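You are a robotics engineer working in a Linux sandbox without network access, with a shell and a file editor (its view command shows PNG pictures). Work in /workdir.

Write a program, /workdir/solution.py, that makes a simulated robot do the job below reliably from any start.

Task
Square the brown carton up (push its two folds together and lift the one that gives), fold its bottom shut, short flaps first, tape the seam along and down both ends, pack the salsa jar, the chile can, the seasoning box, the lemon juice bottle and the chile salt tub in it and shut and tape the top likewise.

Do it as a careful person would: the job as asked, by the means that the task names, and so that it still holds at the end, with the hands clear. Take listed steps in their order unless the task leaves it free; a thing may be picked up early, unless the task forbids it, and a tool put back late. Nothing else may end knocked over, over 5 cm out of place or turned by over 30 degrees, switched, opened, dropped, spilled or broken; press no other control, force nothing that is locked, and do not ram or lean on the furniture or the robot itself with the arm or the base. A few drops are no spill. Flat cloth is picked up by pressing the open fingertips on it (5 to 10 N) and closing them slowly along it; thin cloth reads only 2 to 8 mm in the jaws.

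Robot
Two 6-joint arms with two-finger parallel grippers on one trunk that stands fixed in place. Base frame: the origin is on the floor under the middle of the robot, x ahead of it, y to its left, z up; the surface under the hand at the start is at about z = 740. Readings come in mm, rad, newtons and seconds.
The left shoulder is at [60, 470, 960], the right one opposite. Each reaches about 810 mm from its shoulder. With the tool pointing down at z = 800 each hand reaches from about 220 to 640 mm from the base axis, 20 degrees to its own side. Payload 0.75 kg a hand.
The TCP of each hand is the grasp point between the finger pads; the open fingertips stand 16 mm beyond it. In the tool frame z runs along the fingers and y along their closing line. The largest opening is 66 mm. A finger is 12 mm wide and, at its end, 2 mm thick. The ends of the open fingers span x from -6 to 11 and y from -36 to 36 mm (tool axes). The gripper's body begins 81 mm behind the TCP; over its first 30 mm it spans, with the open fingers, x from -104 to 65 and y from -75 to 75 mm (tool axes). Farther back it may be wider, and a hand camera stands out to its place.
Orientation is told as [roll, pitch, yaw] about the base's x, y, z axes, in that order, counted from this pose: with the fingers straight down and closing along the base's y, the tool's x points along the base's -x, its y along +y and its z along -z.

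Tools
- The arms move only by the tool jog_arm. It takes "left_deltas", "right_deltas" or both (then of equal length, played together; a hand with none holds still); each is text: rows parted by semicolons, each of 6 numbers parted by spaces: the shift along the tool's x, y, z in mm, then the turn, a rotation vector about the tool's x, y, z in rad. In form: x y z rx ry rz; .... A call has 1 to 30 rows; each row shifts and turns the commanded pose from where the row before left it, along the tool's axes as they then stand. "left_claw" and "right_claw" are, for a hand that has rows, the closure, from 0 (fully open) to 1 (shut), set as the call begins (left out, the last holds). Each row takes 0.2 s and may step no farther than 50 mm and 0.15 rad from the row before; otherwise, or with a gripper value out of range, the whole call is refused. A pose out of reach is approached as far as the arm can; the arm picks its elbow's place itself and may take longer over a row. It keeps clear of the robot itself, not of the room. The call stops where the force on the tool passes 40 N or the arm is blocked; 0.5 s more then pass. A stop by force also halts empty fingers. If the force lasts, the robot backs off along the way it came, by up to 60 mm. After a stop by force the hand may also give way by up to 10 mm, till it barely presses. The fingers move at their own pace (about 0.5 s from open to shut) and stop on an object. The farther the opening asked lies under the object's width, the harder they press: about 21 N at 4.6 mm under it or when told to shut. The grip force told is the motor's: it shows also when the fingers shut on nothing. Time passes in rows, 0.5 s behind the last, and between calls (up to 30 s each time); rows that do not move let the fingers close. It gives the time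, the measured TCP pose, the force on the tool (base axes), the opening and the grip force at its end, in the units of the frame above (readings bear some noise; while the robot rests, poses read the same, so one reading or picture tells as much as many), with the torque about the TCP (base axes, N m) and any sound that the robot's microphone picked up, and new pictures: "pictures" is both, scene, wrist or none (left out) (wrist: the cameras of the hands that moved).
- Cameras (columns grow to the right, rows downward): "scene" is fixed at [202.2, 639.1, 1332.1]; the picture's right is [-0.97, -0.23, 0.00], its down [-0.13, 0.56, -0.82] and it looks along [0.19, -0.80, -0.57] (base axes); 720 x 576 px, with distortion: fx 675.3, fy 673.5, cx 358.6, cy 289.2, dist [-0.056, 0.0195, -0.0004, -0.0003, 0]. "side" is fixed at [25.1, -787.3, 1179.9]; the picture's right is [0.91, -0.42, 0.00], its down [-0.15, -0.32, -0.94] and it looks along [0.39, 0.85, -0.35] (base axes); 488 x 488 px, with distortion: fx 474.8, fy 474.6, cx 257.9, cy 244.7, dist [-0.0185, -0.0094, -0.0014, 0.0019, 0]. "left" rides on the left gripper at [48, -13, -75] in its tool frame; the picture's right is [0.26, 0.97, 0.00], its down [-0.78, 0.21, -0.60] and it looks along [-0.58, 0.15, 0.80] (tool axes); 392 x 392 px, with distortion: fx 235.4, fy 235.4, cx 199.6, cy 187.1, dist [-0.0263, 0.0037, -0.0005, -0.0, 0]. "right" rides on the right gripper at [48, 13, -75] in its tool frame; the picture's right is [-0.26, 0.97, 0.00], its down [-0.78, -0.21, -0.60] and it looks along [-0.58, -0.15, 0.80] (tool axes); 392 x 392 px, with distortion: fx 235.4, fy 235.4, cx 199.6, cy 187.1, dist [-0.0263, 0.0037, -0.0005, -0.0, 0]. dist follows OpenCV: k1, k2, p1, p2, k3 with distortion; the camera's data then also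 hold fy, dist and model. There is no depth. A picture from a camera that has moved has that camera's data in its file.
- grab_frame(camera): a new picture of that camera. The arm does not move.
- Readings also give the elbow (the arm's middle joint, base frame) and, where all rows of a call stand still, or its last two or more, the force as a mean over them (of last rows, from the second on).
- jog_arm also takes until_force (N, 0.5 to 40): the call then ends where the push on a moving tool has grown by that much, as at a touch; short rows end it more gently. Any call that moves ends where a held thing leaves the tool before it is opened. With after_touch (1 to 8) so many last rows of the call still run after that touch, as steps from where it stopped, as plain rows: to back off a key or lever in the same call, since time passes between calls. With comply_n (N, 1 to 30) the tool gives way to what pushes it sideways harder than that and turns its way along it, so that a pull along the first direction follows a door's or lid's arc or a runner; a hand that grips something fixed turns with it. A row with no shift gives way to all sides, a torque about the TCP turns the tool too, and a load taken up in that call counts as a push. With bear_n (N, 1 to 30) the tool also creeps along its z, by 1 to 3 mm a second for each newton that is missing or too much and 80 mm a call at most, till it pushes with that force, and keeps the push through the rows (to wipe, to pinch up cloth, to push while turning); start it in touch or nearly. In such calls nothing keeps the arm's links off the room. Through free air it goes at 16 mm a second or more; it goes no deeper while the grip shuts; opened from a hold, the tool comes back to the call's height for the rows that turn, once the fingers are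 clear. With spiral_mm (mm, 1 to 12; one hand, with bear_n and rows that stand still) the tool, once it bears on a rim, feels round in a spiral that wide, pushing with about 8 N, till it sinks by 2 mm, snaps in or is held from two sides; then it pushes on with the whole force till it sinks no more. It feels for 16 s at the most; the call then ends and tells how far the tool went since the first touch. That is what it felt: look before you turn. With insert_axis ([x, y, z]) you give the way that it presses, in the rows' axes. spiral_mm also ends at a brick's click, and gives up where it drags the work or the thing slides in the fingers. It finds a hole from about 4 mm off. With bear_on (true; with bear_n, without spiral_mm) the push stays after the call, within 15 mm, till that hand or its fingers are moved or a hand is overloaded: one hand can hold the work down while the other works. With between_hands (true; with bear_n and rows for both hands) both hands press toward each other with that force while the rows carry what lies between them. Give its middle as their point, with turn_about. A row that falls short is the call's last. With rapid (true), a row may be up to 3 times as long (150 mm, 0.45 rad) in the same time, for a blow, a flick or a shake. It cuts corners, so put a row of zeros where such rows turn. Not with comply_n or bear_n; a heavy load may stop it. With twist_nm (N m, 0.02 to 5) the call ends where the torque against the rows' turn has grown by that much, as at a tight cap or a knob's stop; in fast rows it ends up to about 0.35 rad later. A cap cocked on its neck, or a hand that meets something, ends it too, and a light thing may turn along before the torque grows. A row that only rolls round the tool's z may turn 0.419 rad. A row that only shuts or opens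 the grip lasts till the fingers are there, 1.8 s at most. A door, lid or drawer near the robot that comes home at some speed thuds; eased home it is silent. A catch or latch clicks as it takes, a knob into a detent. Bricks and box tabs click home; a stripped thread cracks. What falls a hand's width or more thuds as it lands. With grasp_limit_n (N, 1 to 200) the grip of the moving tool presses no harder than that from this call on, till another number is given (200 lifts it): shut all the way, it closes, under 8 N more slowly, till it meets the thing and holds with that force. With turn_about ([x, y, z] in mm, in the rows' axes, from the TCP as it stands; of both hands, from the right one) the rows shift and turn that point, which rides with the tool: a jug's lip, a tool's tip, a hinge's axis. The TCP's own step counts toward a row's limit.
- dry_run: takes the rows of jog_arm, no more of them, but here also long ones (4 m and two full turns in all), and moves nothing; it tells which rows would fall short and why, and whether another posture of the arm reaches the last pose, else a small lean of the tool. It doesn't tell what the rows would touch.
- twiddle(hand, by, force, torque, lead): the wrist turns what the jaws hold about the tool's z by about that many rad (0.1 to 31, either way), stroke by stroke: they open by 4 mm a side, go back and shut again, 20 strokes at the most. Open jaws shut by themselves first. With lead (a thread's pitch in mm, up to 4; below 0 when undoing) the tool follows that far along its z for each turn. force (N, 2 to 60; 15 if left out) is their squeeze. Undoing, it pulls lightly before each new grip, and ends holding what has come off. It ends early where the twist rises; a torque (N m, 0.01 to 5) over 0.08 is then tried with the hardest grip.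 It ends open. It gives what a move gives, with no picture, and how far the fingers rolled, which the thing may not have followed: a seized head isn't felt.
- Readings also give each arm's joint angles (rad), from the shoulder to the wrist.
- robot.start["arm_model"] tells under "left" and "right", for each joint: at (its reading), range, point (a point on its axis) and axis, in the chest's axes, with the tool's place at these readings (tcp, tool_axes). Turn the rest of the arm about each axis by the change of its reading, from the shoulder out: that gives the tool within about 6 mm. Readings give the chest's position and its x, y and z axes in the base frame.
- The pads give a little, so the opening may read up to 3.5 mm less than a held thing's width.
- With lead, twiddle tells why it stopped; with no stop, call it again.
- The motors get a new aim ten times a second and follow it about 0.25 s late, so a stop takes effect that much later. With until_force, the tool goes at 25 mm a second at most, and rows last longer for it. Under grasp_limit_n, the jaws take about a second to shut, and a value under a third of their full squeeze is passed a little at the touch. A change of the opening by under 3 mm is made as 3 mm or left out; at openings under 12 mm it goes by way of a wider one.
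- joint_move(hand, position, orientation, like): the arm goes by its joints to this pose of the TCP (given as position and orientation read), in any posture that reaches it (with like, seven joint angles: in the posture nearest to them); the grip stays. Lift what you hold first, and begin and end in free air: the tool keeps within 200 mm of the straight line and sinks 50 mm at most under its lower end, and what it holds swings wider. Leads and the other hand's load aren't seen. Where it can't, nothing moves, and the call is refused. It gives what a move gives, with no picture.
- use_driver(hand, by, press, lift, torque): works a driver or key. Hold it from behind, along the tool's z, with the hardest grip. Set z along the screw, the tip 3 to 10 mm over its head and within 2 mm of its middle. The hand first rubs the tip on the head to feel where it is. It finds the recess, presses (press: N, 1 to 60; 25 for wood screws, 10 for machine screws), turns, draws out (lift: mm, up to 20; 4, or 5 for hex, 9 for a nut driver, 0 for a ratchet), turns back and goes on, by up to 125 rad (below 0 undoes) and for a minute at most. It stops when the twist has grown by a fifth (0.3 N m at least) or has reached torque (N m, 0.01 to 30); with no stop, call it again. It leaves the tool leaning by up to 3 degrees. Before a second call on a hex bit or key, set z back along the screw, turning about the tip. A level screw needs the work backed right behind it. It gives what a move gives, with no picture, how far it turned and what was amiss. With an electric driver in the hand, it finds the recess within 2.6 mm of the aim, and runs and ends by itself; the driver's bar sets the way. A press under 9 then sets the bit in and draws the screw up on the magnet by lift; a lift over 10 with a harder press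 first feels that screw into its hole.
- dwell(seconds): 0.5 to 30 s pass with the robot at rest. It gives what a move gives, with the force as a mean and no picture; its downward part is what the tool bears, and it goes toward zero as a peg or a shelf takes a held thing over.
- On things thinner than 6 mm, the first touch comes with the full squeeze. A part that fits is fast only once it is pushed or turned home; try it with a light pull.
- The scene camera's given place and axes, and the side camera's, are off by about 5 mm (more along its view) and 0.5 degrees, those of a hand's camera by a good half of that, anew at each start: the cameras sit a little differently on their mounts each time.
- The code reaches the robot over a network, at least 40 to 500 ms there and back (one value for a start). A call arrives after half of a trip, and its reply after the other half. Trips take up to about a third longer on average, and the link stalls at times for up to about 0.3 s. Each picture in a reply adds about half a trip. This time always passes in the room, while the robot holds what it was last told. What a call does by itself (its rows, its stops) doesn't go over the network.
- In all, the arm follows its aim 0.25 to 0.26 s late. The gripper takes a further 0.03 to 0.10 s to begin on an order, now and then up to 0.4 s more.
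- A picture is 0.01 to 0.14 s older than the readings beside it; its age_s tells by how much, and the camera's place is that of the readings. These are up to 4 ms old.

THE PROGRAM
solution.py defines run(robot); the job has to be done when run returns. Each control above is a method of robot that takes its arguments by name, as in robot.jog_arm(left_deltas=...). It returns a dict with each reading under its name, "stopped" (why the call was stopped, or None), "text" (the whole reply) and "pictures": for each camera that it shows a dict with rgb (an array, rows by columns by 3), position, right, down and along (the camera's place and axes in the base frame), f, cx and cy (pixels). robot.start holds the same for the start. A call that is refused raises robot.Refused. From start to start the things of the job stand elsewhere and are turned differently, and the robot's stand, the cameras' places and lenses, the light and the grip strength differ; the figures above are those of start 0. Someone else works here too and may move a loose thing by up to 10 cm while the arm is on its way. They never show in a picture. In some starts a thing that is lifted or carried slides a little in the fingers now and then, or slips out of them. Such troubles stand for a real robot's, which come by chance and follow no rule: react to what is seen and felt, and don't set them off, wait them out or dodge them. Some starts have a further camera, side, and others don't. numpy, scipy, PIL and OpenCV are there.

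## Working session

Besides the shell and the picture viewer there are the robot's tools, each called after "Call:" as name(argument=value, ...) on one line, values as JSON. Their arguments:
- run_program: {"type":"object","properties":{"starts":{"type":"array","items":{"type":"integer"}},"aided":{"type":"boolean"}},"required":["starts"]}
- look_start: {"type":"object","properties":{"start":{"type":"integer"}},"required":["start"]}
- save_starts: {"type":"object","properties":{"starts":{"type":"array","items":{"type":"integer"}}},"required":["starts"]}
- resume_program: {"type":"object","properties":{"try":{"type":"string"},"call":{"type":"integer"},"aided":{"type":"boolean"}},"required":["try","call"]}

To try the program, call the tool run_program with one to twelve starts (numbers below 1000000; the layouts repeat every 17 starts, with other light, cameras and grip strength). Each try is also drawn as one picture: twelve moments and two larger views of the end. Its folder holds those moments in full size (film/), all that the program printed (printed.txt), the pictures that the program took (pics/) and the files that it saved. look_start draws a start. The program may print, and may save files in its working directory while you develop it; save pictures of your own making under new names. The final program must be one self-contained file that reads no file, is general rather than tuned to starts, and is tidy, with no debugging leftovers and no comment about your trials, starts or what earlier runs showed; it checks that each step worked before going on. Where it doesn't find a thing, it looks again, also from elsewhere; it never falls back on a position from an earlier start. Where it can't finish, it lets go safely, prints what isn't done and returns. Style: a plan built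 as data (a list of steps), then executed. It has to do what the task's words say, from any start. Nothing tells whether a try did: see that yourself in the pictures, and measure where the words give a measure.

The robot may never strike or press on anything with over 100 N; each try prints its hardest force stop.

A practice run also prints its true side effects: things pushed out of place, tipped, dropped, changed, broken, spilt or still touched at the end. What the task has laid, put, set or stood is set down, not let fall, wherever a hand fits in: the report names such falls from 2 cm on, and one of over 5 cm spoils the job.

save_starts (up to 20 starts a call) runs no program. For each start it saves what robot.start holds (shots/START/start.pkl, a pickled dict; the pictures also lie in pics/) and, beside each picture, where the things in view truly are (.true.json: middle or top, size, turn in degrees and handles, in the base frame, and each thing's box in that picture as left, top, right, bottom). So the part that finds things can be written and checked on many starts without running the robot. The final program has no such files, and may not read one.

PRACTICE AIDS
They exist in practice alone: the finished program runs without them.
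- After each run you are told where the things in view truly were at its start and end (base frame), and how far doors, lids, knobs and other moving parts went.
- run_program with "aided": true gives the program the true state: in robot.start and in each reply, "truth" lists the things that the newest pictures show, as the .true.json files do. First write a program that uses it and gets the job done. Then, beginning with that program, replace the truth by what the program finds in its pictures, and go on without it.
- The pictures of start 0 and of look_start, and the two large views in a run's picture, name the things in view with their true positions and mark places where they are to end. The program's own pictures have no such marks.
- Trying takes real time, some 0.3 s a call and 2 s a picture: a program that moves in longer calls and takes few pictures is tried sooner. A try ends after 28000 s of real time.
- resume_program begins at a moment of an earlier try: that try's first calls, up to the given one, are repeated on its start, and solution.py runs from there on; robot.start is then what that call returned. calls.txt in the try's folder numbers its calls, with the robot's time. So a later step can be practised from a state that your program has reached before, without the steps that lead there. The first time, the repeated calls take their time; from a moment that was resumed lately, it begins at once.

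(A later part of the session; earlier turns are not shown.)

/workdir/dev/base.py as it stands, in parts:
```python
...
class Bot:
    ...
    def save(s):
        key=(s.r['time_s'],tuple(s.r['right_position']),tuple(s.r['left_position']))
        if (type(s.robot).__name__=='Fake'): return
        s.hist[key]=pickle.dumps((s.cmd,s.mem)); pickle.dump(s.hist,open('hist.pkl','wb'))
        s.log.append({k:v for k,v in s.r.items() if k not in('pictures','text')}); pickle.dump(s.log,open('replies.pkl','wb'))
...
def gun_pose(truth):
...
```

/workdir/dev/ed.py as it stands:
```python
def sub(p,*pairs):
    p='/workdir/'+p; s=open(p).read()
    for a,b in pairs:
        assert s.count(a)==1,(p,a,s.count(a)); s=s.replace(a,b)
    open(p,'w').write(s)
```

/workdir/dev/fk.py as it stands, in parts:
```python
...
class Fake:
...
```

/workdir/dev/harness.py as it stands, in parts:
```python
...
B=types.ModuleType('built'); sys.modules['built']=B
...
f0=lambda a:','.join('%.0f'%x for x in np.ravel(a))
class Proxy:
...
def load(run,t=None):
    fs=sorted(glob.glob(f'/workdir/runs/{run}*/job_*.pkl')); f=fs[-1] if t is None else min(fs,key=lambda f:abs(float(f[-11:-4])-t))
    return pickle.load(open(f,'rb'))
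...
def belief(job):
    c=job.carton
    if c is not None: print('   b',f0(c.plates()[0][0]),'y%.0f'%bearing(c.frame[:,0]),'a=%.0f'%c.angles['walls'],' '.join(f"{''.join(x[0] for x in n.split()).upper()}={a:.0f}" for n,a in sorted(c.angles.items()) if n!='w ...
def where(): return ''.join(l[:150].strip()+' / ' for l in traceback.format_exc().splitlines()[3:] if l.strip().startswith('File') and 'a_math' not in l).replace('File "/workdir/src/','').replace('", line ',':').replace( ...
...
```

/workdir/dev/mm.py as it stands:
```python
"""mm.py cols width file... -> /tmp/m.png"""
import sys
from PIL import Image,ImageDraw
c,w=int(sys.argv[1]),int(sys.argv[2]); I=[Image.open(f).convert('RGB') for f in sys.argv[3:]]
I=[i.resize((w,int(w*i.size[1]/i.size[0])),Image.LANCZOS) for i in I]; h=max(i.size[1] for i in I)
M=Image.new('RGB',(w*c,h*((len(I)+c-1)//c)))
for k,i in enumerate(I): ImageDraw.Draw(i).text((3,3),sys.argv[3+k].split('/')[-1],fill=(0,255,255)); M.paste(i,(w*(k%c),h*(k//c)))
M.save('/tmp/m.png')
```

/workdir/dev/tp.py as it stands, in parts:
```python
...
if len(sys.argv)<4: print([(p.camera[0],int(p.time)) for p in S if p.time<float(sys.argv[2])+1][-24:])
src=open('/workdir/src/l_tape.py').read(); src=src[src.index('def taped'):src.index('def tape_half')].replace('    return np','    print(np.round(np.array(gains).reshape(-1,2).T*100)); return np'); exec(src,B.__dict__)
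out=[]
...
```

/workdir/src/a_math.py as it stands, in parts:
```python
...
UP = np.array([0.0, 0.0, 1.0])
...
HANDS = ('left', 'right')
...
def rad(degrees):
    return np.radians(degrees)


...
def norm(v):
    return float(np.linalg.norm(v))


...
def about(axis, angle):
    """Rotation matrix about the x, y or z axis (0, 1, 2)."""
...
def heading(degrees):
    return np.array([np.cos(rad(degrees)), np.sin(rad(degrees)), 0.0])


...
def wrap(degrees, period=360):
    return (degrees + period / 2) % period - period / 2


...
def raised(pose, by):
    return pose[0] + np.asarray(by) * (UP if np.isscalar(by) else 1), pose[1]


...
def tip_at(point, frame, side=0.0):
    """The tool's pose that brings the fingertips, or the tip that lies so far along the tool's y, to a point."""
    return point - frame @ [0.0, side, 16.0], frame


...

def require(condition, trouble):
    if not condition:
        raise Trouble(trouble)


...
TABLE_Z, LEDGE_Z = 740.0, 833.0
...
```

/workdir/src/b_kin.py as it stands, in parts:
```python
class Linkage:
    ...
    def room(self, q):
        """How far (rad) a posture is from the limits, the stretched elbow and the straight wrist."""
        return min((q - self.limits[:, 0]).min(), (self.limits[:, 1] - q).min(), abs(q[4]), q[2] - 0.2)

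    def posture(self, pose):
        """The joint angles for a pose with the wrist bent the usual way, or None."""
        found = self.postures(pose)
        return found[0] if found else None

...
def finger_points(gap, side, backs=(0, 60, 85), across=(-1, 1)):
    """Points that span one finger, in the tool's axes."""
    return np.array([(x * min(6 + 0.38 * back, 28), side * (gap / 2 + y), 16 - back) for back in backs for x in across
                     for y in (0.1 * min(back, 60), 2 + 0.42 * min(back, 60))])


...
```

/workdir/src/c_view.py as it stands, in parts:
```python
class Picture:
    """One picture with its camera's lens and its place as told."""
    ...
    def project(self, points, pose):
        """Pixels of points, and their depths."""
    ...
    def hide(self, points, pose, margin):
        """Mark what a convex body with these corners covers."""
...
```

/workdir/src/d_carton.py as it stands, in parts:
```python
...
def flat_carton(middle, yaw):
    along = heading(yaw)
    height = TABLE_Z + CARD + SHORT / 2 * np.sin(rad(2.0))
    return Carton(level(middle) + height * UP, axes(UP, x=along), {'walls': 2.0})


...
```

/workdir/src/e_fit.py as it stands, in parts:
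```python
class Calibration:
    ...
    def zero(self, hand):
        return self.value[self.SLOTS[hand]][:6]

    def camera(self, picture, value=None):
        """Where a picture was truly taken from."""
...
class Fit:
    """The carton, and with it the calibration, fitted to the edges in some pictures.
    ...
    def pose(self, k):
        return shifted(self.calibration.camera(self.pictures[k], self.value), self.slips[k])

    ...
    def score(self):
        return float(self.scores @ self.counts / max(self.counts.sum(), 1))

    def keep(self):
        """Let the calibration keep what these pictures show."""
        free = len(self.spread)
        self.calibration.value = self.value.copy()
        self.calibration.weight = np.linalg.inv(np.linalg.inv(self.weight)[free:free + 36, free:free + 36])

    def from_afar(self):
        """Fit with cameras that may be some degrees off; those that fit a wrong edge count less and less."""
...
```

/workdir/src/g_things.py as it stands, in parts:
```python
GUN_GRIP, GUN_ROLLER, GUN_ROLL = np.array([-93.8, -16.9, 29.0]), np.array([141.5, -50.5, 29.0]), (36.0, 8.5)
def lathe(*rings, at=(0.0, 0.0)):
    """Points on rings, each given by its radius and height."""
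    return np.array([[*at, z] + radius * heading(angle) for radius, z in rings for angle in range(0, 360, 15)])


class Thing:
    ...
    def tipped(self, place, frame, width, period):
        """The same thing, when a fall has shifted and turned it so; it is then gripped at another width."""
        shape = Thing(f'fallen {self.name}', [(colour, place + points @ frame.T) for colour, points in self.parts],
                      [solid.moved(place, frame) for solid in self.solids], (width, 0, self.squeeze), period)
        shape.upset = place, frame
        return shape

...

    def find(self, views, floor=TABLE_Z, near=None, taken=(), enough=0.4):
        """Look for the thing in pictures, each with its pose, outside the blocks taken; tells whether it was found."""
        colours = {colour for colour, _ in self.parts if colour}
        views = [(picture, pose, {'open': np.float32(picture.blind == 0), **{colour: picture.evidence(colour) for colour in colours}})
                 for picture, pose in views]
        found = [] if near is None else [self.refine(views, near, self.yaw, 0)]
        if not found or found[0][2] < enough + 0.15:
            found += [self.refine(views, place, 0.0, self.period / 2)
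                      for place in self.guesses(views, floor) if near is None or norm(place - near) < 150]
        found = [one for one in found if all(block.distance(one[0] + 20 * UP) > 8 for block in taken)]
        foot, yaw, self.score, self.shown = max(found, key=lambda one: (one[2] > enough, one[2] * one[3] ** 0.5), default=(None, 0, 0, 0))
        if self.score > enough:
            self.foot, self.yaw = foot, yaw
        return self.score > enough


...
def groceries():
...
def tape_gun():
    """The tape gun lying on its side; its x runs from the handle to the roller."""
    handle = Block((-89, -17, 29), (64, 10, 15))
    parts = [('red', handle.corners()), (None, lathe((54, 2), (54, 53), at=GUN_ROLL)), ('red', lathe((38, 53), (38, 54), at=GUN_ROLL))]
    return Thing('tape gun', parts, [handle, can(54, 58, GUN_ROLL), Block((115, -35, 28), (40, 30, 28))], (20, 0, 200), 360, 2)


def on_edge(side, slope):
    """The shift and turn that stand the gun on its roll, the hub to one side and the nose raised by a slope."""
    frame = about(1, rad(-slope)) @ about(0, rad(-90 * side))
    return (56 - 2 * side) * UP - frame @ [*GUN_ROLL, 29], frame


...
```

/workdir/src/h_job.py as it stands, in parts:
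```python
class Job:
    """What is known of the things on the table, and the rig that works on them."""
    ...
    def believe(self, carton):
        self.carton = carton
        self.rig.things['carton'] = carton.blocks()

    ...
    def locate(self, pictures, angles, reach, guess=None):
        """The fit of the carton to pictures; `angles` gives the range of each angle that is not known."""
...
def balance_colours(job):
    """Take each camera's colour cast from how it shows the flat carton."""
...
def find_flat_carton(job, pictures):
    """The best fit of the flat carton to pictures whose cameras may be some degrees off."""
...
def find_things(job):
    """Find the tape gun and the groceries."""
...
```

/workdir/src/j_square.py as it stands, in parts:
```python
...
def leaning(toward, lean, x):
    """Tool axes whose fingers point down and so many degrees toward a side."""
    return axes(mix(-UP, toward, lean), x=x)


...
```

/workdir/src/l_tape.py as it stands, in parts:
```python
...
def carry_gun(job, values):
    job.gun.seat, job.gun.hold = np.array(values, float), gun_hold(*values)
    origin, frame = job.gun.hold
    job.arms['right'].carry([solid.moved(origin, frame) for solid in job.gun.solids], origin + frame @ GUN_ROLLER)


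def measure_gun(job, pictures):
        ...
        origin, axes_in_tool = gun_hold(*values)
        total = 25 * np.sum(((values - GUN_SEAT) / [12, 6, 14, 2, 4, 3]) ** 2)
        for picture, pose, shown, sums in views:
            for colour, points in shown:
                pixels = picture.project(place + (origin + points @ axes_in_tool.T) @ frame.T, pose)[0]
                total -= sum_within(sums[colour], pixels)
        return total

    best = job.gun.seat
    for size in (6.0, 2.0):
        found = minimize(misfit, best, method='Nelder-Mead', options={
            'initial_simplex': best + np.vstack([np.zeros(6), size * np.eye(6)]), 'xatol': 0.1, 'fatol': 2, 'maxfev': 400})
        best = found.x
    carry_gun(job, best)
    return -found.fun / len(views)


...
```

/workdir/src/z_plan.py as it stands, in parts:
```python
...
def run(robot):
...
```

View /tmp/m120.png

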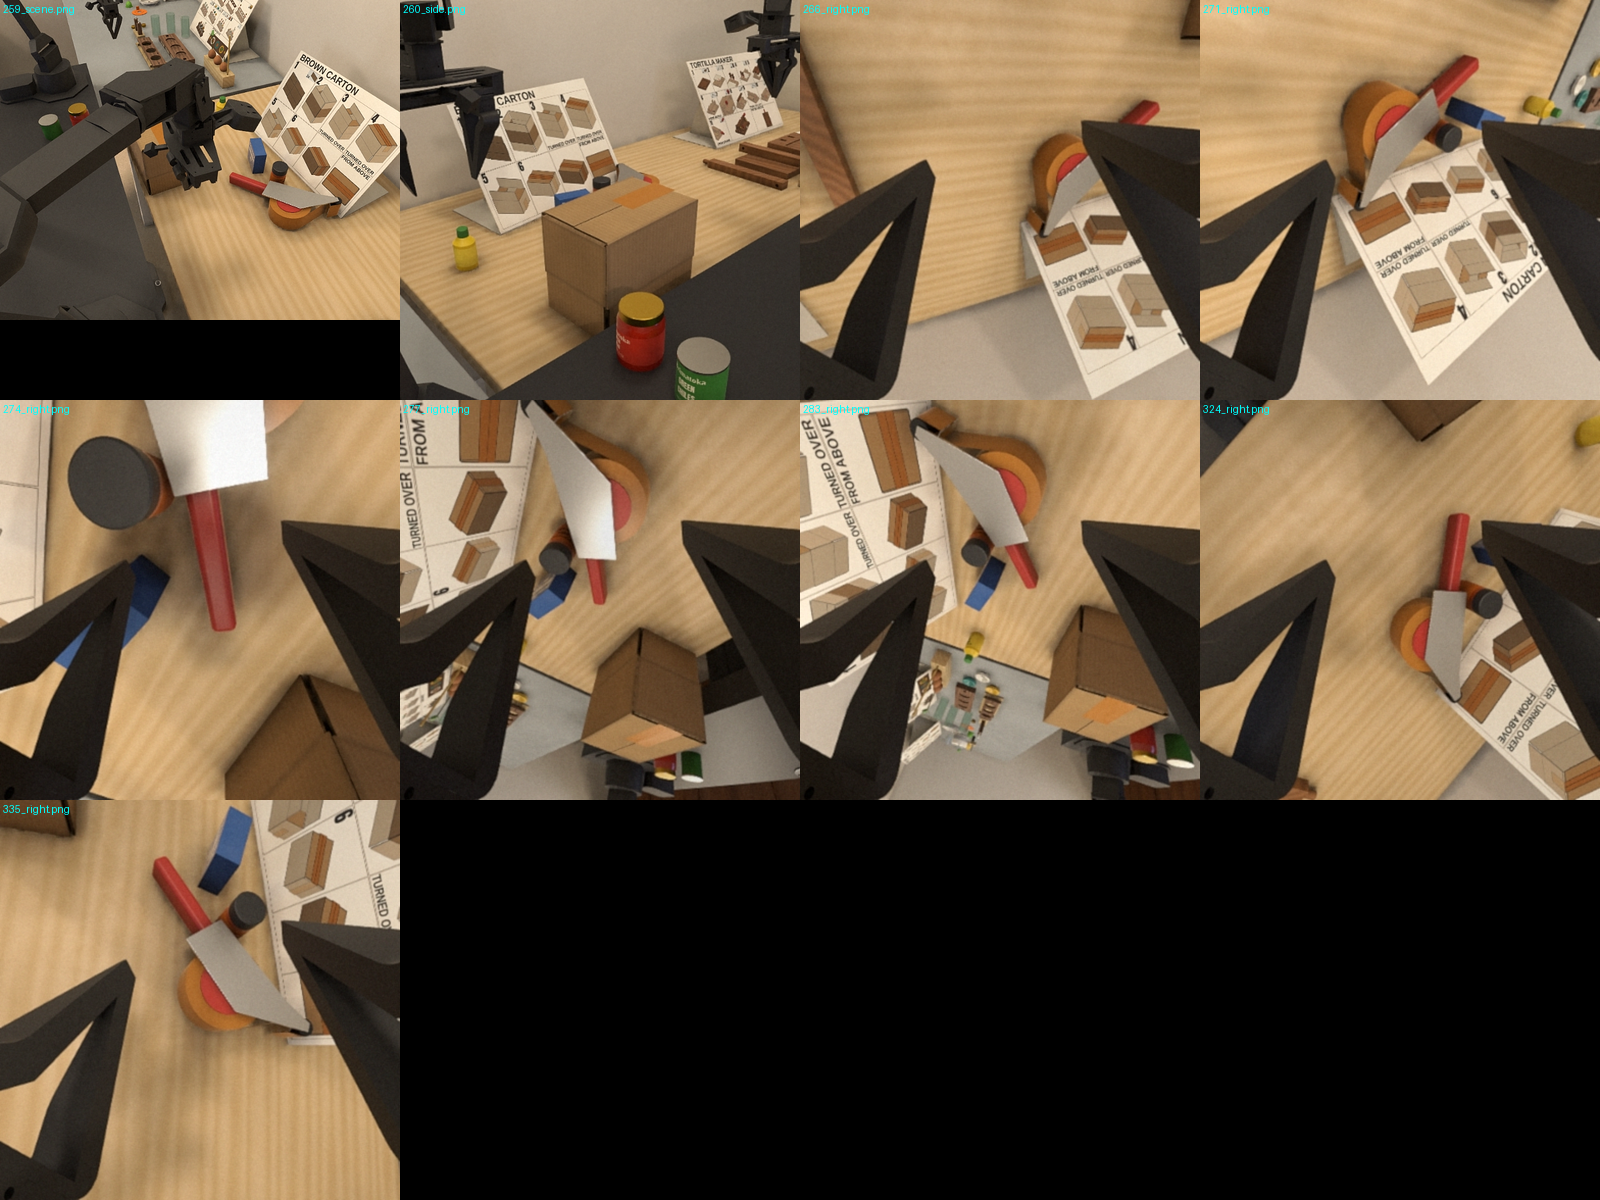

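```bash
cd /workdir
awk '{printf "%s %s %s | ",$1,$2,substr($4,1,4)}' runs/135_start213/calls.txt | cut -c1000-3300; echo; cd runs/135_start213/pics; ls | grep png | tr '\n' ' '; python3 - <<'EOF'
import pickle,numpy as np
s=pickle.load(open('/workdir/shots/1/start.pkl','rb'))
print(s['arm_model']['right']['range'])
EOF
```

```text
112.3 jog_ | 69 113.7 jog_ | 70 114.8 jog_ | 71 116.0 jog_ | 72 118.2 jog_ | 73 118.4 grab | 74 118.8 grab | 75 121.3 jog_ | 76 122.7 jog_ | 77 124.0 jog_ | 78 125.2 jog_ | 79 126.2 jog_ | 80 127.4 jog_ | 81 129.6 jog_ | 82 129.8 grab | 83 130.2 grab | 84 132.7 jog_ | 85 135.3 jog_ | 86 136.4 jog_ | 87 138.2 jog_ | 88 139.5 jog_ | 89 141.2 jog_ | 90 142.5 jog_ | 91 144.3 jog_ | 92 145.4 jog_ | 93 146.7 jog_ | 94 148.6 jog_ | 95 153.1 jog_ | 96 156.3 jog_ | 97 157.6 jog_ | 98 159.3 jog_ | 99 159.6 grab | 100 159.9 grab | 101 161.4 jog_ | 102 161.6 grab | 103 162.0 grab | 104 164.6 jog_ | 105 166.1 jog_ | 106 167.2 jog_ | 107 169.8 jog_ | 108 172.3 jog_ | 109 174.8 jog_ | 110 175.8 join | 111 176.8 join | 112 178.5 jog_ | 113 179.6 join | 114 180.5 join | 115 180.7 grab | 116 181.1 grab | 117 183.3 jog_ | 118 183.5 grab | 119 183.8 grab | 120 191.1 jog_ | 121 193.6 jog_ | 122 194.7 jog_ | 123 196.4 jog_ | 124 197.8 jog_ | 125 199.5 jog_ | 126 200.8 jog_ | 127 202.3 jog_ | 128 203.4 jog_ | 129 204.3 jog_ | 130 206.1 jog_ | 131 210.6 jog_ | 132 213.9 jog_ | 133 215.5 jog_ | 134 217.2 jog_ | 135 217.4 grab | 136 217.8 grab | 137 220.8 jog_ | 138 222.1 jog_ | 139 223.2 jog_ | 140 224.2 jog_ | 141 226.8 jog_ | 142 229.3 jog_ | 143 231.2 jog_ | 144 232.3 join | 145 235.7 jog_ | 146 236.6 join | 147 236.8 grab | 148 237.2 grab | 149 239.4 jog_ | 150 239.7 grab | 151 240.0 grab | 152 248.8 jog_ | 153 250.1 jog_ | 154 251.1 jog_ | 155 252.1 jog_ | 156 254.8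 jog_ | 157 257.5 jog_ | 158 259.6 jog_ | 159 260.6 join | 160 263.9 jog_ | 161 264.9 join | 162 265.1 grab | 163 265.5 grab | 164 267.7 jog_ | 165 267.9 grab | 166 268.3 grab | 167 277.1 jog_ | 168 278.7 jog_ | 169 281.4 jog_ | 170 283.9 jog_ | 171 285.9 jog_ | 172 286.8 join | 173 290.2 jog_ | 174 291.1 join | 175 291.4 grab | 176 291.7 grab | 177 294.0 jog_ | 178 294.2 grab | 179 294.5 grab | 180 303.4 jog_ | 181 304.9 jog_ | 182 305.9 jog_ | 183 308.4 jog_ | 184 310.9 jog_ | 185 312.8 jog_ | 186 313.8 join | 187 317.2 jog_ | 188 318.2 join | 189 318.4 grab | 190 318.7 grab | 191 321.0 jog_ | 192 321.3 grab | 193 321.6 grab | 194 330.3 jog_ | 195 331.9 jog_ | 196 334.4 jog_ | 197 337.0 jog_ | 198 338.9 jog_ | 199 339.9 join | 200 343.3 jog_ | 201 344.2 join | 202 344.5 grab | 203 344.8 grab | 204 347.1 jog_ | 205 347

000_left.png 000_right.png 000_scene.png 000_side.png 005_left.png 006_right.png 008_left.png 009_right.png 011_left.png 012_right.png 014_scene.png 015_side.png 018_right.png 020_right.png 023_right.png 025_right.png 028_right.png 030_left.png 033_left.png 035_left.png 038_left.png 040_left.png 043_left.png 061_left.png 079_left.png 080_right.png 090_left.png 091_right.png 101_left.png 102_right.png 121_left.png 122_right.png 125_left.png 126_right.png 139_scene.png 140_side.png 142_left.png 143_right.png 162_left.png 163_right.png 175_scene.png 176_side.png 178_left.png 179_right.png 192_scene.png 193_side.png 195_left.png 196_right.png 206_scene.png 207_side.png 209_left.png 210_right.png 221_scene.png 222_side.png 224_left.png 225_right.png 235_scene.png 236_side.png 238_left.png 239_right.png 251_scene.png 252_side.png 254_left.png 255_right.png [[-3.05433, 3.05433], [-1.81514, 1.22173], [0.0, 0.0], [0.03491, 3.10669], [-3.05433, 3.05433], [-1.8326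, 2.19911], [-3.05433, 3.05433]]
```

```bash
cd /workdir; cat > dev/unaided.py <<'EOF'
"""rebuild calibration and pictures of an unaided run from its pics: job,pic=rebuild('135_start120')"""
exec(open('/workdir/dev/fk.py').read())
import json
from PIL import Image
def rebuild(run):
    n=int(run.split('start')[1]); F=Fake(n); job=B.Job(Proxy(F)); D=f'/workdir/runs/{run}/pics/'; seat={}
    for h in HANDS:
        d=F.start['pictures'][h]; p,R=job.arms[h].pose; C=B.Picture(h,d,None,np.zeros(2)).told; seat[h]=((C[0]-p)@R,R.T@C[1])
    def pic(name):
        d=json.load(open(D+name+'.json')); d['rgb']=np.array(Image.open(D+name+'.png').convert('RGB')); cam=name.split('_')[1]
        P=B.Picture(cam,d,None,job.rig.casts[cam]); P.name=name
        if cam in HANDS:
            R=P.told[1]@seat[cam][1].T; L=job.arms[cam].linkage; P.joints=L.posture((P.told[0]-R@seat[cam][0],R))
            p,R=L.pose(P.joints+job.rig.calibration.zero(cam))
            for s in(-1,1): P.hide(p+finger_points(66,s)@R.T,job.rig.calibration.camera(P),8)
        return P
    f=f'/workdir/dev/cache_{run}.pkl'
    if os.path.exists(f):
        job=pickle.load(open(f,'rb'))
    else:
        names=sorted(x[:-4] for x in os.listdir(D) if x.endswith('png') and not x.startswith('000'))
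        calls=[l.split() for l in open(f'/workdir/runs/{run}/calls.txt')]; k=0
        for a,b in zip(calls,calls[1:]):
            k+=a[3]=='grab_frame'
            if k>10 and float(b[1])-float(a[1])>6: break
        job.pictures=[pic(x) for x in names[:k]]
        fit=B.find_flat_carton(job,job.pictures[2:4]+[p for p in job.pictures if p.joints is None])
        fit=B.Fit(job.rig.calibration,job.pictures,fit.carton,{'x':25,'y':25,'yaw':5}).from_afar(); print(k,'pictures; score',fit.score()); fit.keep(); job.believe(fit.carton); B.balance_colours(job); B.find_things(job)
        job.rig.robot=None; pickle.dump(job,open(f,'wb'))
    job.rig.robot=Proxy(F)
    return job,pic
if __name__=='__main__':
    job,pic=rebuild(sys.argv[1]); print(sys.argv[1],'gun',job.gun_home,'site',job.site,{n.split()[-1]:f0(t.foot) for n,t in job.groceries.items()})
EOF
for s in 120 159 213 286; do timeout 200 python3 dev/unaided.py 135_start$s & done; wait; nproc
```

```text
18 pictures; score 0.624738367454385
135_start159 gun (array([ 352.6, -332.2,  740. ]), np.float64(6.0)) site [302. 112. 740.] {'jar': '312,264,740', 'can': '319,183,740', 'box': '504,78,740', 'bottle': '439,159,740', 'tub': '526,-195,740'}
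18 pictures; score 0.6744105771977477
135_start286 gun (array([ 407.8, -329.6,  740. ]), np.float64(5.0)) site [302. 112. 740.] {'jar': '267,251,740', 'can': '547,207,740', 'box': '559,74,740', 'bottle': '544,-38,740', 'tub': '575,-146,740'}
18 pictures; score 0.6477295167150304
135_start120 gun (array([ 448.5, -382. ,  740. ]), np.float64(5.0)) site [302. 112. 740.] {'jar': '301,145,740', 'can': '442,122,740', 'box': '573,-75,740', 'bottle': '576,186,740', 'tub': '589,-172,740'}
18 pictures; score 0.628038835325294
135_start213 gun (array([ 401.9, -282.2,  740. ]), np.float64(5.0)) site [302.  139.4 740. ] {'jar': '512,267,740', 'can': '362,252,740', 'box': '570,173,740', 'bottle': '559,1,740', 'tub': '537,-97,740'}
2
```

```bash
cd /workdir/runs/135_start213/pics && python3 ../../../dev/mm.py 4 400 101_left.png 102_right.png 121_left.png 122_right.png 125_left.png 139_scene.png 140_side.png 162_left.png 163_right.png 175_scene.png 176_side.png 192_scene.png; cd /workdir; cat > /tmp/a.py <<'EOF'
import sys; sys.argv=['x']; __name__='x'
exec(open('/workdir/dev/unaided.py').read())
job,pic=rebuild('135_start213'); belief(job)
job.believe(B.flat_carton(job.site+70*heading(-90),-90))
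for names in (['090_left','091_right'],['101_left','102_right'],['121_left','122_right'],['125_left','126_right'],['142_left','143_right'],['162_left','163_right'],['178_left','179_right'],['195_left','196_right']):
    fit=job.locate([pic(n) for n in names],{'walls':(2,32)},60); job.believe(fit.carton); print(names,'%.2f'%fit.score(),end=''); belief(job)
EOF
timeout 100 python3 /tmp/a.py; sed -n 1,142p src/d_carton.py | grep -n "def flat_carton" -A8
```

```text
   b 380,49,742 y-95 a=2 
['090_left', '091_right'] 0.64   b 316,131,742 y-83 a=2 
['101_left', '102_right'] 0.63   b 313,132,742 y-85 a=2 
['121_left', '122_right'] 0.66   b 302,144,742 y-81 a=2 
['125_left', '126_right'] 0.67   b 302,144,742 y-81 a=2 
['142_left', '143_right'] 0.65   b 305,146,742 y-81 a=2 
['162_left', '163_right'] 0.69   b 302,153,742 y-81 a=14 
['178_left', '179_right'] 0.66   b 301,152,742 y-81 a=13 
['195_left', '196_right'] 0.66   b 301,152,742 y-81 a=13 
55:def flat_carton(middle, yaw):
56-    along = heading(yaw)
57-    height = TABLE_Z + CARD + SHORT / 2 * np.sin(rad(2.0))
58-    return Carton(level(middle) + height * UP, axes(UP, x=along), {'walls': 2.0})
59-
60-
61-def hidden(points, eye, plates, shrink=0.4):
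62-    """Which points lie behind a plate, seen from the eye."""
63-    middles, frames, halves = plates
```

View /tmp/m.png

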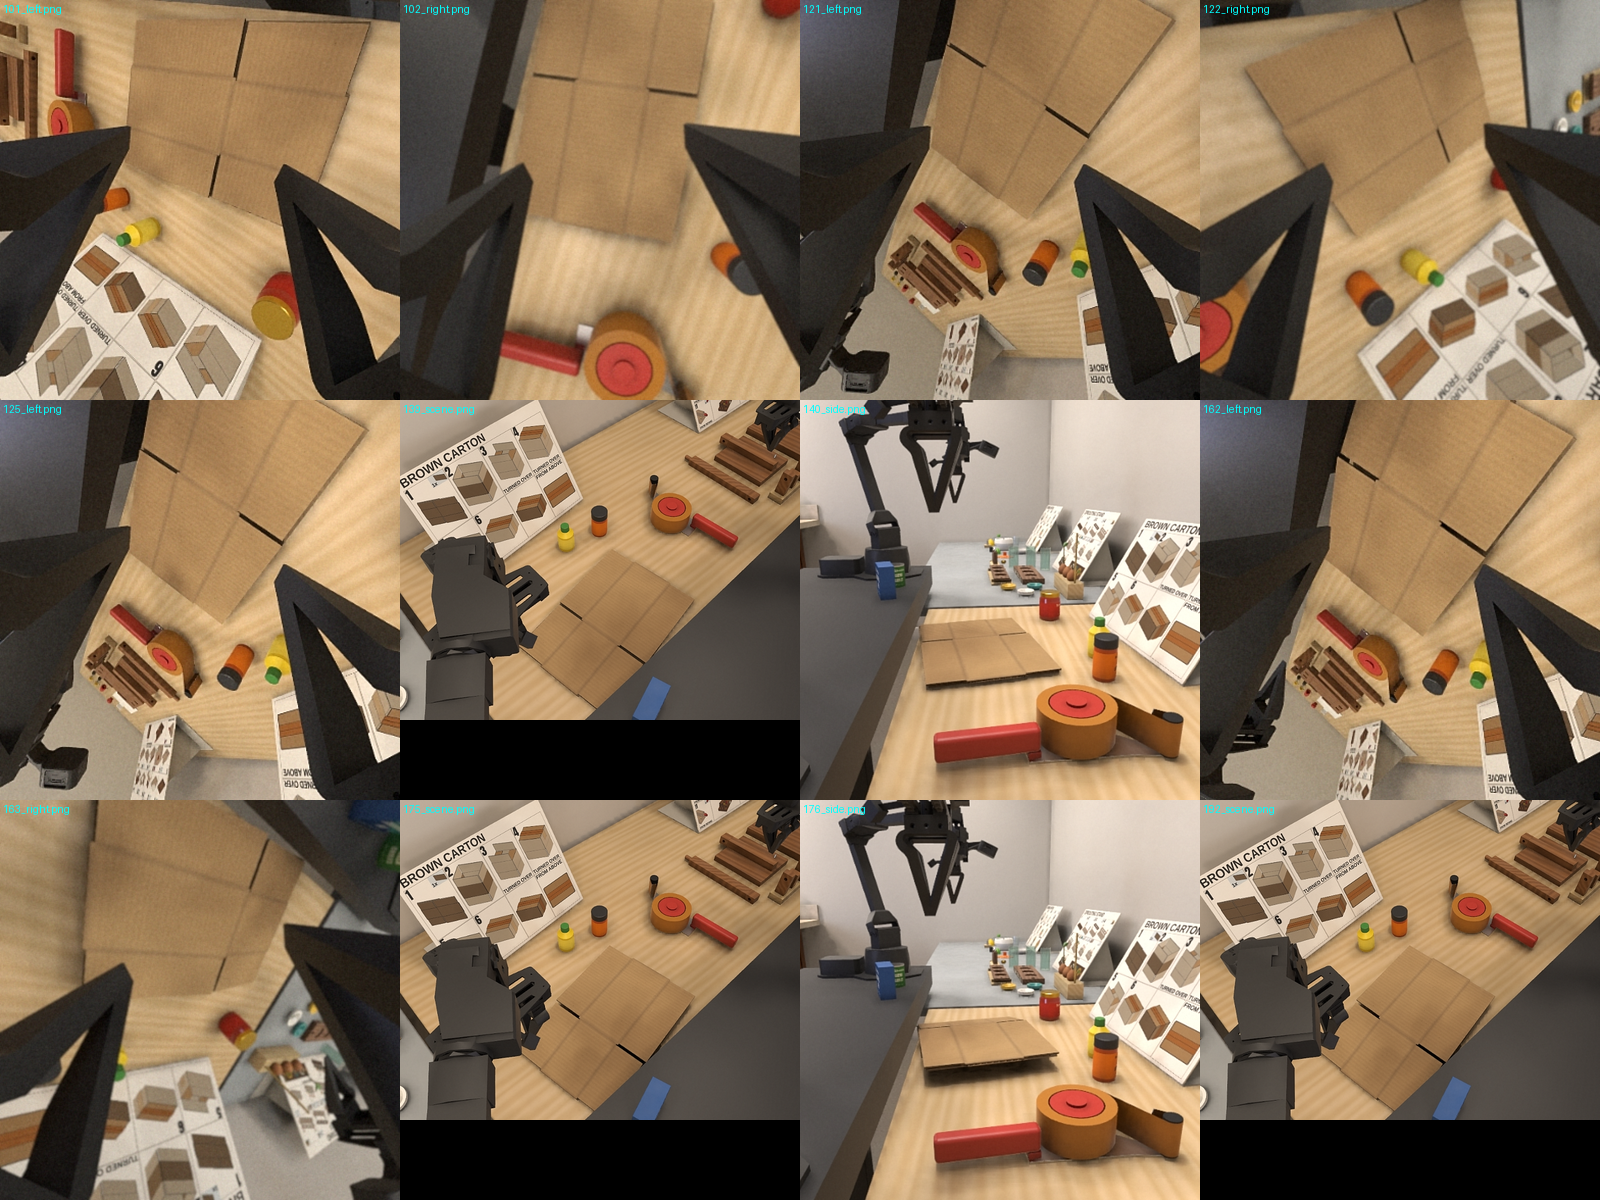

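```bash
cd /workdir; sed -n 1,75p src/k_fold.py; cat > dev/sqreach.py <<'EOF'
"""reach of the squaring steps over displaced cartons"""
import sys; sys.argv=['x']; __name__='x'
exec(open('/workdir/dev/unaided.py').read())
B.Job.observe=lambda s,*a,**k:types.SimpleNamespace(pictures=[])
import collections
for x,y,yaw in [(302,153,-81),(290,165,-78),(290,165,-100),(318,165,-78),(285,95,-78),(285,95,-102),(320,95,-78),(320,95,-102),(290,140,-90)]:
    job,pic=rebuild('135_start213')
    for n in job.groceries: del job.rig.things[n]
    c=B.flat_carton(np.array([x,y,740.])+70*heading(yaw),yaw); job.believe(c); out=[]
    B.in_place=lambda *a:True
    for fn in (B.start_fold,B.push_folds,B.square_up,B.stand_up):
        try: fn(job)
        except Exception as e: out.append(where()[-150:]+str(e)); break
    print(x,y,yaw,out)
EOF
timeout 250 python3 dev/sqreach.py
```

```text
BENCH = np.array([312.0, 0.0, 0.0])


def standing(carton):
    """The middle of a standing carton, and the ways along its seam to the right and across it to the far side."""
    along = unit(level(carton.frame[:, 0]))
    along = along * -np.sign(along[1])
    return carton.middle, along, cross(UP, along)


def right_end(carton):
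    """Which way along its own x a standing carton's right end lies."""
    return -np.sign(carton.frame[1, 0])


def upper_flap(carton, toward):
    """The name of the flap at the upper end of the wall that faces some way."""
    wall = WALLS[int(np.argmax(carton.plates()[1][:4, :, 2] @ toward))]
    return f"{wall} {'top' if carton.frame[2, 1] > 0 else 'bottom'}"


def upper_flaps(carton, way):
    return [upper_flap(carton, side * way) for side in (-1, 1)]


def stand_up(job):
    """Take the lying carton by its upper bottom flap and stand it on its top flaps."""
    rig, arm = job.rig, job.arms['right']
    for attempt in range(4):
        if job.carton.frame[2, 1] < -0.9:
            return
        _, along, far = front_wall(job.carton)
        pinch, walls = job.carton.plates()[0][2] - 93 * far, job.carton.angles['walls']
        goal = Carton(np.array([305.0, -40.0, TABLE_Z + 123.5]), axes(AHEAD, x=heading(-90)), job.carton.angles)
        end = goal.plates()[0][2] + 93 * UP

        def frame(pitch, along):
            far = cross(UP, along)
            return axes(mix(mix(far, -UP, pitch), -along, 25), y=-mix(UP, far, pitch))

        first, last = frame(25, along), frame(90, heading(-90))
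        lifted, top = pinch + 90 * far + 90 * UP, level(end) + 1025 * UP
        rig.travel({'left': rest_pose('left'), 'right': backed(tip_at(pinch, first), 62)}, claw={'right': 66}, within=3)
        rig.go({'right': tip_at(pinch, first)}, step=15)
        rig.claw({'right': 0}, rows=2)
        if arm.gap > 1.0:
            job.believe(goal)
            rig.go({'right': tip_at(lifted, first)}, {'right': tip_at(level(lifted + top) / 2 + 1025 * UP, frame(55, heading(-90)))},
                   {'right': tip_at(top, last)}, {'right': tip_at(end + 14 * UP, last)}, step=16, swing=0.08)
            rig.go({'right': tip_at(end - 2 * UP, last)}, step=5)
        rig.claw({'right': 50})
        rig.go({'right': backed(arm.target, 65)}, step=20)
        job.observe({'walls': (walls - 15, walls + 15)})
    raise Trouble('the carton could not be stood up')


def straddling(carton, corner, style, off, rise=0.0):
    """Open fingertips on either side of an upright corner of the carton, so far off it.

    The style tells the hand's lean, whether its camera is outward, and the height over the carton's middle.
    """
    lean, camera, height = style
    along, back = (unit(level(carton.frame[:, k])) for k in (0, 2))
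    sides = corner[:, None] * [along, mix(along, back, carton.angles['walls'])]
    out, depth = unit(sides[0] + sides[1]), 27 * norm(sides[0] + sides[1]) / norm(sides[0] - sides[1])
    point = carton.middle + [LONG / 2, SHORT / 2] @ sides + (off + 8 - depth) * out + (height + rise) * UP
    return tip_at(point, axes(mix(-UP, -out, lean), x=camera * out))


def cage(job, swing, walls, corners):
    """Cage the standing carton by two opposite corners and lead it to the bench, turning it and bending its walls.

    Tells whether its corners were in reach. A low carton that ends lengthwise is kept farther from the ledge.
    """
    rig, carton = job.rig, job.carton
302 153 -81 ['j_square:95, in start_fold / j_square:75, in hold_lower_flap / the lower flap could not be held']
290 165 -78 ['j_square:95, in start_fold / j_square:75, in hold_lower_flap / the lower flap could not be held']
290 165 -100 ['j_square:95, in start_fold / j_square:75, in hold_lower_flap / the lower flap could not be held']
318 165 -78 ['j_square:95, in start_fold / j_square:75, in hold_lower_flap / the lower flap could not be held']
285 95 -78 ['j_square:95, in start_fold / j_square:75, in hold_lower_flap / the lower flap could not be held']
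285 95 -102 ['j_square:95, in start_fold / j_square:68, in hold_lower_flap / j_square:61, in probe / f_rig:184, in go / a pose is out of reach']
320 95 -78 ['j_square:95, in start_fold / j_square:75, in hold_lower_flap / the lower flap could not be held']
320 95 -102 ['j_square:95, in start_fold / j_square:64, in hold_lower_flap / f_rig:284, in travel / f_rig:256, in route / a pose is out of reach']
290 140 -90 ['j_square:95, in start_fold / j_square:75, in hold_lower_flap / the lower flap could not be held']
```

```bash
cd /workdir; sed -i 's/for fn in (B.start_fold,B.push_folds/job.believe(c.set({"walls":13.}))\n    for fn in (B.push_folds/' dev/sqreach.py; timeout 250 python3 dev/sqreach.py; cat > /tmp/b.py <<'EOF'
import sys; sys.argv=['x']; __name__='x'
exec(open('/workdir/dev/unaided.py').read())
job,pic=rebuild('135_start213'); L=job.arms['left'].linkage; z=job.rig.calibration.zero('left'); print(z*100)
for x,y,yaw in [(302,153,-81),(290,165,-78),(302,140,-90),(302,112,-90)]:
  a=heading(yaw); m=np.array([x,y,740.])
  for lean in (42,34,26):
    stop=tip_at(m-120*a+6*UP,leaning(a,lean,-a))
    print(x,y,yaw,lean,[f'{L.room(L.posture(p)-z):.2f}' for p in (raised(stop,45.),stop,raised(stop,50*UP-20*a),raised(stop,30*UP-60*a),raised(stop,170*UP-130*a))],L.posture(stop)*10)
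EOF
timeout 60 python3 /tmp/b.py
```

```text
302 153 -81 ['j_square:142, in push_folds / j_square:125, in between_folds / f_rig:184, in go / a pose is out of reach']
290 165 -78 ['j_square:142, in push_folds / j_square:123, in between_folds / f_rig:184, in go / a pose is out of reach']
290 165 -100 ['k_fold:54, in stand_up / the carton could not be stood up']
318 165 -78 ['j_square:142, in push_folds / j_square:125, in between_folds / f_rig:184, in go / a pose is out of reach']
285 95 -78 ['j_square:142, in push_folds / j_square:123, in between_folds / f_rig:184, in go / a pose is out of reach']
285 95 -102 ['k_fold:54, in stand_up / the carton could not be stood up']
320 95 -78 ['k_fold:54, in stand_up / the carton could not be stood up']
320 95 -102 ['k_fold:54, in stand_up / the carton could not be stood up']
290 140 -90 ['k_fold:54, in stand_up / the carton could not be stood up']
[ 1.9  0.3 -0.1 -4.   1.4  2.9]
302 153 -81 42 ['0.31', '0.00', '0.33', '0.14', '0.53'] [  2.7   4.4  26.1  19.1   7.  -30.2]
302 153 -81 34 ['0.49', '0.22', '0.48', '0.38', '0.56'] [  3.7   3.6  25.9  18.1   5.2 -28. ]
302 153 -81 26 ['0.40', '0.35', '0.43', '0.44', '0.59'] [  4.7   3.1  25.4  15.4   3.6 -24.4]
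290 165 -78 42 ['0.22', '-0.06', '0.24', '0.03', '0.46'] [ 2.6  4.4 27.  20.4  7.3 31.4]
290 165 -78 34 ['0.42', '0.08', '0.38', '0.28', '0.48'] [  3.7   3.4  26.8  19.8   5.4 -29.4]
290 165 -78 26 ['0.36', '0.34', '0.40', '0.36', '0.51'] [  4.7   2.8  26.3  17.6   3.5 -26. ]
302 140 -90 42 ['0.45', '0.19', '0.46', '0.31', '0.71'] [  2.6   4.7  24.6  16.    7.  -28.3]
302 140 -90 34 ['0.58', '0.41', '0.61', '0.52', '0.73'] [  3.5   4.   24.5  14.8   5.6 -26.1]
302 140 -90 26 ['0.50', '0.42', '0.54', '0.53', '0.75'] [  4.4   3.6  24.2  12.2   4.4 -22.7]
302 112 -90 42 ['0.48', '0.23', '0.49', '0.33', '0.70'] [  3.7   4.8  24.3  16.8   6.8 -28. ]
302 112 -90 34 ['0.54', '0.47', '0.58', '0.56', '0.72'] [  4.5   4.2  24.1  15.2   5.3 -25.6]
302 112 -90 26 ['0.48', '0.40', '0.51', '0.50', '0.75'] [  5.3   3.8  23.7  12.2   4.1 -21.8]
```

```bash
cd /workdir; cat src/n_pack.py | sed -n 40,107p; cp -r src dev/src_v6; cat > /tmp/e.py <<'EOF'
exec(open('/workdir/dev/ed.py').read())
s=open('src/g_things.py').read(); i=s.index('def on_edge(')
s=s[:i]+'''def gun_pose(x, y, z, yaw, slope, roll):
    """The gun's origin and axes from its state: the middle of its roll, its yaw, the rise of its nose and its turn about the handle."""
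    frame = about(2, rad(yaw)) @ about(1, rad(-slope)) @ about(0, rad(roll))
    return np.array([x, y, z]) - frame @ [*GUN_ROLL, 29], frame


def resting_height(roll):
    """How high over the table the middle of the gun's roll is."""
    return 55 * abs(np.sin(rad(roll))) + 28 * abs(np.cos(rad(roll)))


class FallenGun(Thing):
    """The tape gun at rest in any way; its foot is under the middle of its roll."""
    ATTITUDES = (0, 0), (0, 180), (21, -90), (-5, -90), (-28, -90), (-50, -90), (7, 90), (-25, 90)

    def __init__(self):
        self.model = tape_gun()
        plate = np.array([(-40, -34, 0), (150, -58, 0), (150, -44, 0), (50, 16, 0), (-40, 4, 0)])
        span = np.vstack([lathe((10, 5), (10, 53), at=GUN_ROLLER[:2]), [(85, 25, 5), (85, 25, 53)]])
        self.model.parts[1:2] = [('glossy tape', lathe((54, 5), (54, 53), at=GUN_ROLL)), ('glossy tape', span), (None, plate),
                                 ('red', lathe((38, 4), at=GUN_ROLL)[:13])]
        super().__init__('fallen tape gun', self.model.parts, self.model.solids, (20, 0, 200), 360)
        self.attitude = None

    @property
    def state(self):
        return np.r_[self.foot + self.attitude[0] * UP, self.yaw, self.attitude[1:]]

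    def tilt(self, height, slope, roll):
        shape = self.model.tipped(*gun_pose(0, 0, height, 0, slope, roll), 20 if abs(wrap(roll, 180)) < 45 else 35, 360)
        self.parts, self.solids, self.upset, self.grip = shape.parts, shape.solids, shape.upset, shape.grip
        self.attitude = height, slope, roll

    def misfit(self, state, views, floor):
        """How badly the gun in some state explains the colours in some views."""
        place, frame = gun_pose(*state)
        parts, total = [(colour, place + points @ frame.T) for colour, points in self.model.parts], 0.0
        for picture, pose, evidence in views:
            labels = np.zeros(picture.blind.shape, np.uint8)
            for colour, points in sorted(parts, key=lambda part: -norm(part[1].mean(0) - pose[0])):
                outline = np.rint(np.clip(picture.project(points, pose)[0], -900, 1500) * 16).astype(np.int32)
                cv2.fillConvexPoly(labels, cv2.convexHull(outline), (None, 'red', 'glossy tape').index(colour), shift=4)
            total += 2 * evidence['red'][labels == 1].sum() + evidence['glossy tape'][labels == 2].sum()
        return 3 * abs(state[2] - floor - resting_height(state[5])) - total

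    def find(self, views, floor=TABLE_Z, near=None, taken=(), enough=0.4):
        """Without a place to start from, try the usual attitudes and fit the best of them freely."""
        if near is None:
            guesses, clues = [], self.clues(views)
            for slope, roll in self.ATTITUDES:
                self.tilt(resting_height(roll), slope, roll)
                guesses += [self.state] if super().find(views, floor, None, taken, 0.15) else []
            if not guesses:
                return False
            for size, count in ((12.0, 4), (5.0, 2), (0.0, 1)):
                guesses = sorted(guesses, key=lambda state: self.misfit(state, clues, floor))[:count]
                guesses = [descend(lambda state: self.misfit(state, clues, floor), guess, size) for guess in guesses]
            x, y, z, self.yaw, slope, roll = guesses[0]
            self.tilt(z - floor, slope, wrap(roll))
            near = np.array([x, y, floor])
        return super().find(views, floor, near, taken, enough)
'''
open('src/g_things.py','w').write(s)
sub('src/g_things.py',('''        colours = {colour for colour, _ in self.parts if colour}
        views = [(picture, pose, {'open': np.float32(picture.blind == 0), **{colour: picture.evidence(colour) for colour in colours}})
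                 for picture, pose in views]
''','''        views = self.clues(views)
'''),('''    def find(self, views, floor=TABLE_Z, near=None, taken=(), enough=0.4):
        """Look for''','''    def clues(self, views):
        """The views, each with the evidence for the thing's colours."""
        colours = {colour for colour, _ in self.parts if colour}
        return [(picture, pose, {'open': np.float32(picture.blind == 0), **{colour: picture.evidence(colour) for colour in colours}})
                for picture, pose in views]

    def find(self, views, floor=TABLE_Z, near=None, taken=(), enough=0.4):
        """Look for'''))
sub('src/a_math.py',('def require(','''def descend(misfit, values, size):
    """The values with the least misfit near some given ones, sought in steps of about a size."""
    simplex = values + np.vstack([np.zeros(len(values)), size * np.eye(len(values))])
    return minimize(misfit, values, method='Nelder-Mead', options={'initial_simplex': simplex, 'xatol': 0.1, 'fatol': 2, 'maxfev': 400}).x


def require('''))
sub('src/l_tape.py',('''    best = job.gun.seat
    for size in (6.0, 2.0):
        found = minimize(misfit, best, method='Nelder-Mead', options={
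            'initial_simplex': best + np.vstack([np.zeros(6), size * np.eye(6)]), 'xatol': 0.1, 'fatol': 2, 'maxfev': 400})
        best = found.x
    carry_gun(job, best)
    return -found.fun / len(views)
''','''    carry_gun(job, descend(misfit, descend(misfit, job.gun.seat, 6.0), 2.0))
    return -misfit(job.gun.seat) / len(views)
'''))
EOF
python3 /tmp/e.py; cat > dev/gunfit.py <<'EOF'
"""gunfit.py RUN pics,pics ... -> /tmp/m.png"""
import sys; A=sys.argv[1:]; sys.argv=['x']; __name__='x'
exec(open('/workdir/dev/unaided.py').read())
def draw(G,views):
    out=[]; place,frame=B.gun_pose(*G.state)
    for p,pose in views:
        im=p.rgb.copy()
        for c,pts in G.model.parts: cv2.polylines(im,[cv2.convexHull(np.clip(p.project(place+pts@frame.T,pose)[0],-900,1500).astype(np.int32))],True,{'red':(0,255,255),None:(0,0,255)}.get(c,(0,255,0)),1)
        out.append(cv2.resize(im,(392,392)))
    return out
def sheet(ims,f,c=4):
    ims=ims+[ims[0]*0]*(-len(ims)%c); Image.fromarray(np.vstack([np.hstack(ims[k:k+c]) for k in range(0,len(ims),c)])).save(f)
if A:
    job,pic=rebuild(A[0]); ims=[]
    for names in A[1:]:
        V=job.views([pic(n) for n in names.split(',')]); G=B.FallenGun(); t=time.process_time(); ok=G.find(V,enough=.25)
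        print(names,ok,'%.2f %.0f'%(G.score,G.shown),f0(G.state) if ok else '','%.0fs'%(time.process_time()-t))
        if ok: ims+=draw(G,V[:2])
    sheet(ims,f'/tmp/g{A[0][-3:]}.png')
EOF
timeout 280 python3 dev/gunfit.py 135_start120 266_right,267_scene,268_side 271_right,274_right 277_right,283_right 324_right,335_right & timeout 280 python3 dev/gunfit.py 135_start159 690_right,691_scene,692_side 695_right,697_right 781_right,783_right 851_right,853_right; wait; python3 dev/mm.py 1 1568 /tmp/g120.png /tmp/g159.png
```

```text
    rig, found = job.rig, [(-99.0, -99.0, 0)]
    blocks = [Block(block.middle + 15 * block.frame[:, 2], block.half + 15 * UP, block.frame) for block in job.carton.blocks()]
    blocks += [other.blocks()[0] for other in job.groceries.values() if other.foot[2] == FLOOR_Z and other is not thing]
    points = hand_points(hand, thing.grip + 8)
    for k, pose in enumerate(poses):
        q = rig.posture(hand, pose, 0.15)
        room = -99 if q is None else min(block.distance(pose[0] + points @ pose[1].T).min() for block in blocks)
        if room > -4 and rig.workable(hand, entering(job, hand, pose, foot), room=0.1):
            found.append((min(room, 14) - 1.5 * abs(q[5] - q[0]), room, k))
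    return max(found)


def packing_grasp(job, thing):
    """The hand and pose that take a thing so that it can be set in its slot, or None."""
    (foot, yaw), found = slot(job, thing), []
    for hand, lean in itertools.product(HANDS, (21, 24, 27, 29, 32)):
        merit, room, _ = best_entry(job, hand, thing, foot, grasps(thing, foot, yaw, [lean]))
        option = best_grasp(job, thing, [hand], [lean], [(0,)]) if room > -4 else None
        if option and option[2] > 4:
            found.append((merit + min(option[2], 10), *option[:2]))
    return max(found, key=lambda one: one[0])[1:] if found else None


def packed(job, hand, thing):
    """Whether a thing that was just set down shows in the carton or, failing that, nowhere outside it."""
    foot, pictures = thing.foot, []
    for elevation in (80, 68):
        pictures += job.look({hand: job.viewpoint(hand, foot + 60 * UP, 240, (60, 90, 120, 150), (elevation,))})
        if thing.find(job.views(pictures), FLOOR_Z, near=foot, enough=0.3) and norm(thing.foot - foot) < 40:
            job.note(thing)
            return True
        thing.foot = foot
    job.rest(hand)
    pictures += [job.rig.picture(camera) for camera in job.rig.fixed_cameras]
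    if thing.find(job.views(pictures), taken=[Block(job.carton.middle, (120, 60, 85), job.carton.frame)], enough=0.5):
        job.note(thing)
    return thing.foot[2] == FLOOR_Z


def pack(job, name):
    """Set a grocery upright in its slot in the carton."""
    rig, thing = job.rig, job.groceries[name]
    for attempt in range(6):
        if thing.foot[2] == FLOOR_Z:
            return
        centre(job)
        if packing_grasp(job, thing) is None:
            park(job, thing)
            continue
        hand = pick(job, thing, lambda: packing_grasp(job, thing))
        lift(job, hand, thing)
        foot, yaw = slot(job, thing)
        swings = range(0, 360, 180 if thing.period else 10)
        best = best_entry(job, hand, thing, foot, [carried_to(thing, foot, yaw + swing) for swing in swings])[2]
        watcher = OTHER[hand]
        rig.travel({watcher: job.viewpoint(watcher, job.carton.middle, 330)}, claw={watcher: 66})
        rig.travel({hand: entering(job, hand, carried_to(thing, foot, yaw + swings[best]), foot)[0]}, pace=0.85)
        check_hold(job, hand, thing)
        job.observe(hands=[watcher], distances=(330, 380))
        foot, yaw = slot(job, thing)
        way = entering(job, hand, carried_to(thing, foot, yaw + swings[best]), foot)
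        rig.go(*[{hand: pose} for pose in way[:2]], step=22)
        rig.settle(hand, within=1.5)
        put(job, hand, thing, foot, yaw + swings[best], thing.grip + 8, way[1])
        job.rest(watcher)
        if packed(job, hand, thing):
            return
    raise Trouble(f'the {name} could not be packed')
690_right,691_scene,692_side True 0.49 20236 311,-168,801,-16,-8,-86 15s
695_right,697_right True 0.77 16618 314,-172,804,-15,-8,-101 6s
781_right,783_right True 0.57 21991 530,-265,794,-23,-26,-86 9s
851_right,853_right True 0.44 13538 466,-236,795,-26,22,-90 6s
266_right,267_scene,268_side False 0.18 15873  18s
271_right,274_right True 0.71 9641 573,-264,773,-55,4,178 10s
277_right,283_right True 0.33 16536 572,-262,766,-56,5,-178 14s
324_right,335_right True 0.64 15819 575,-262,765,-55,4,-177 12s
```

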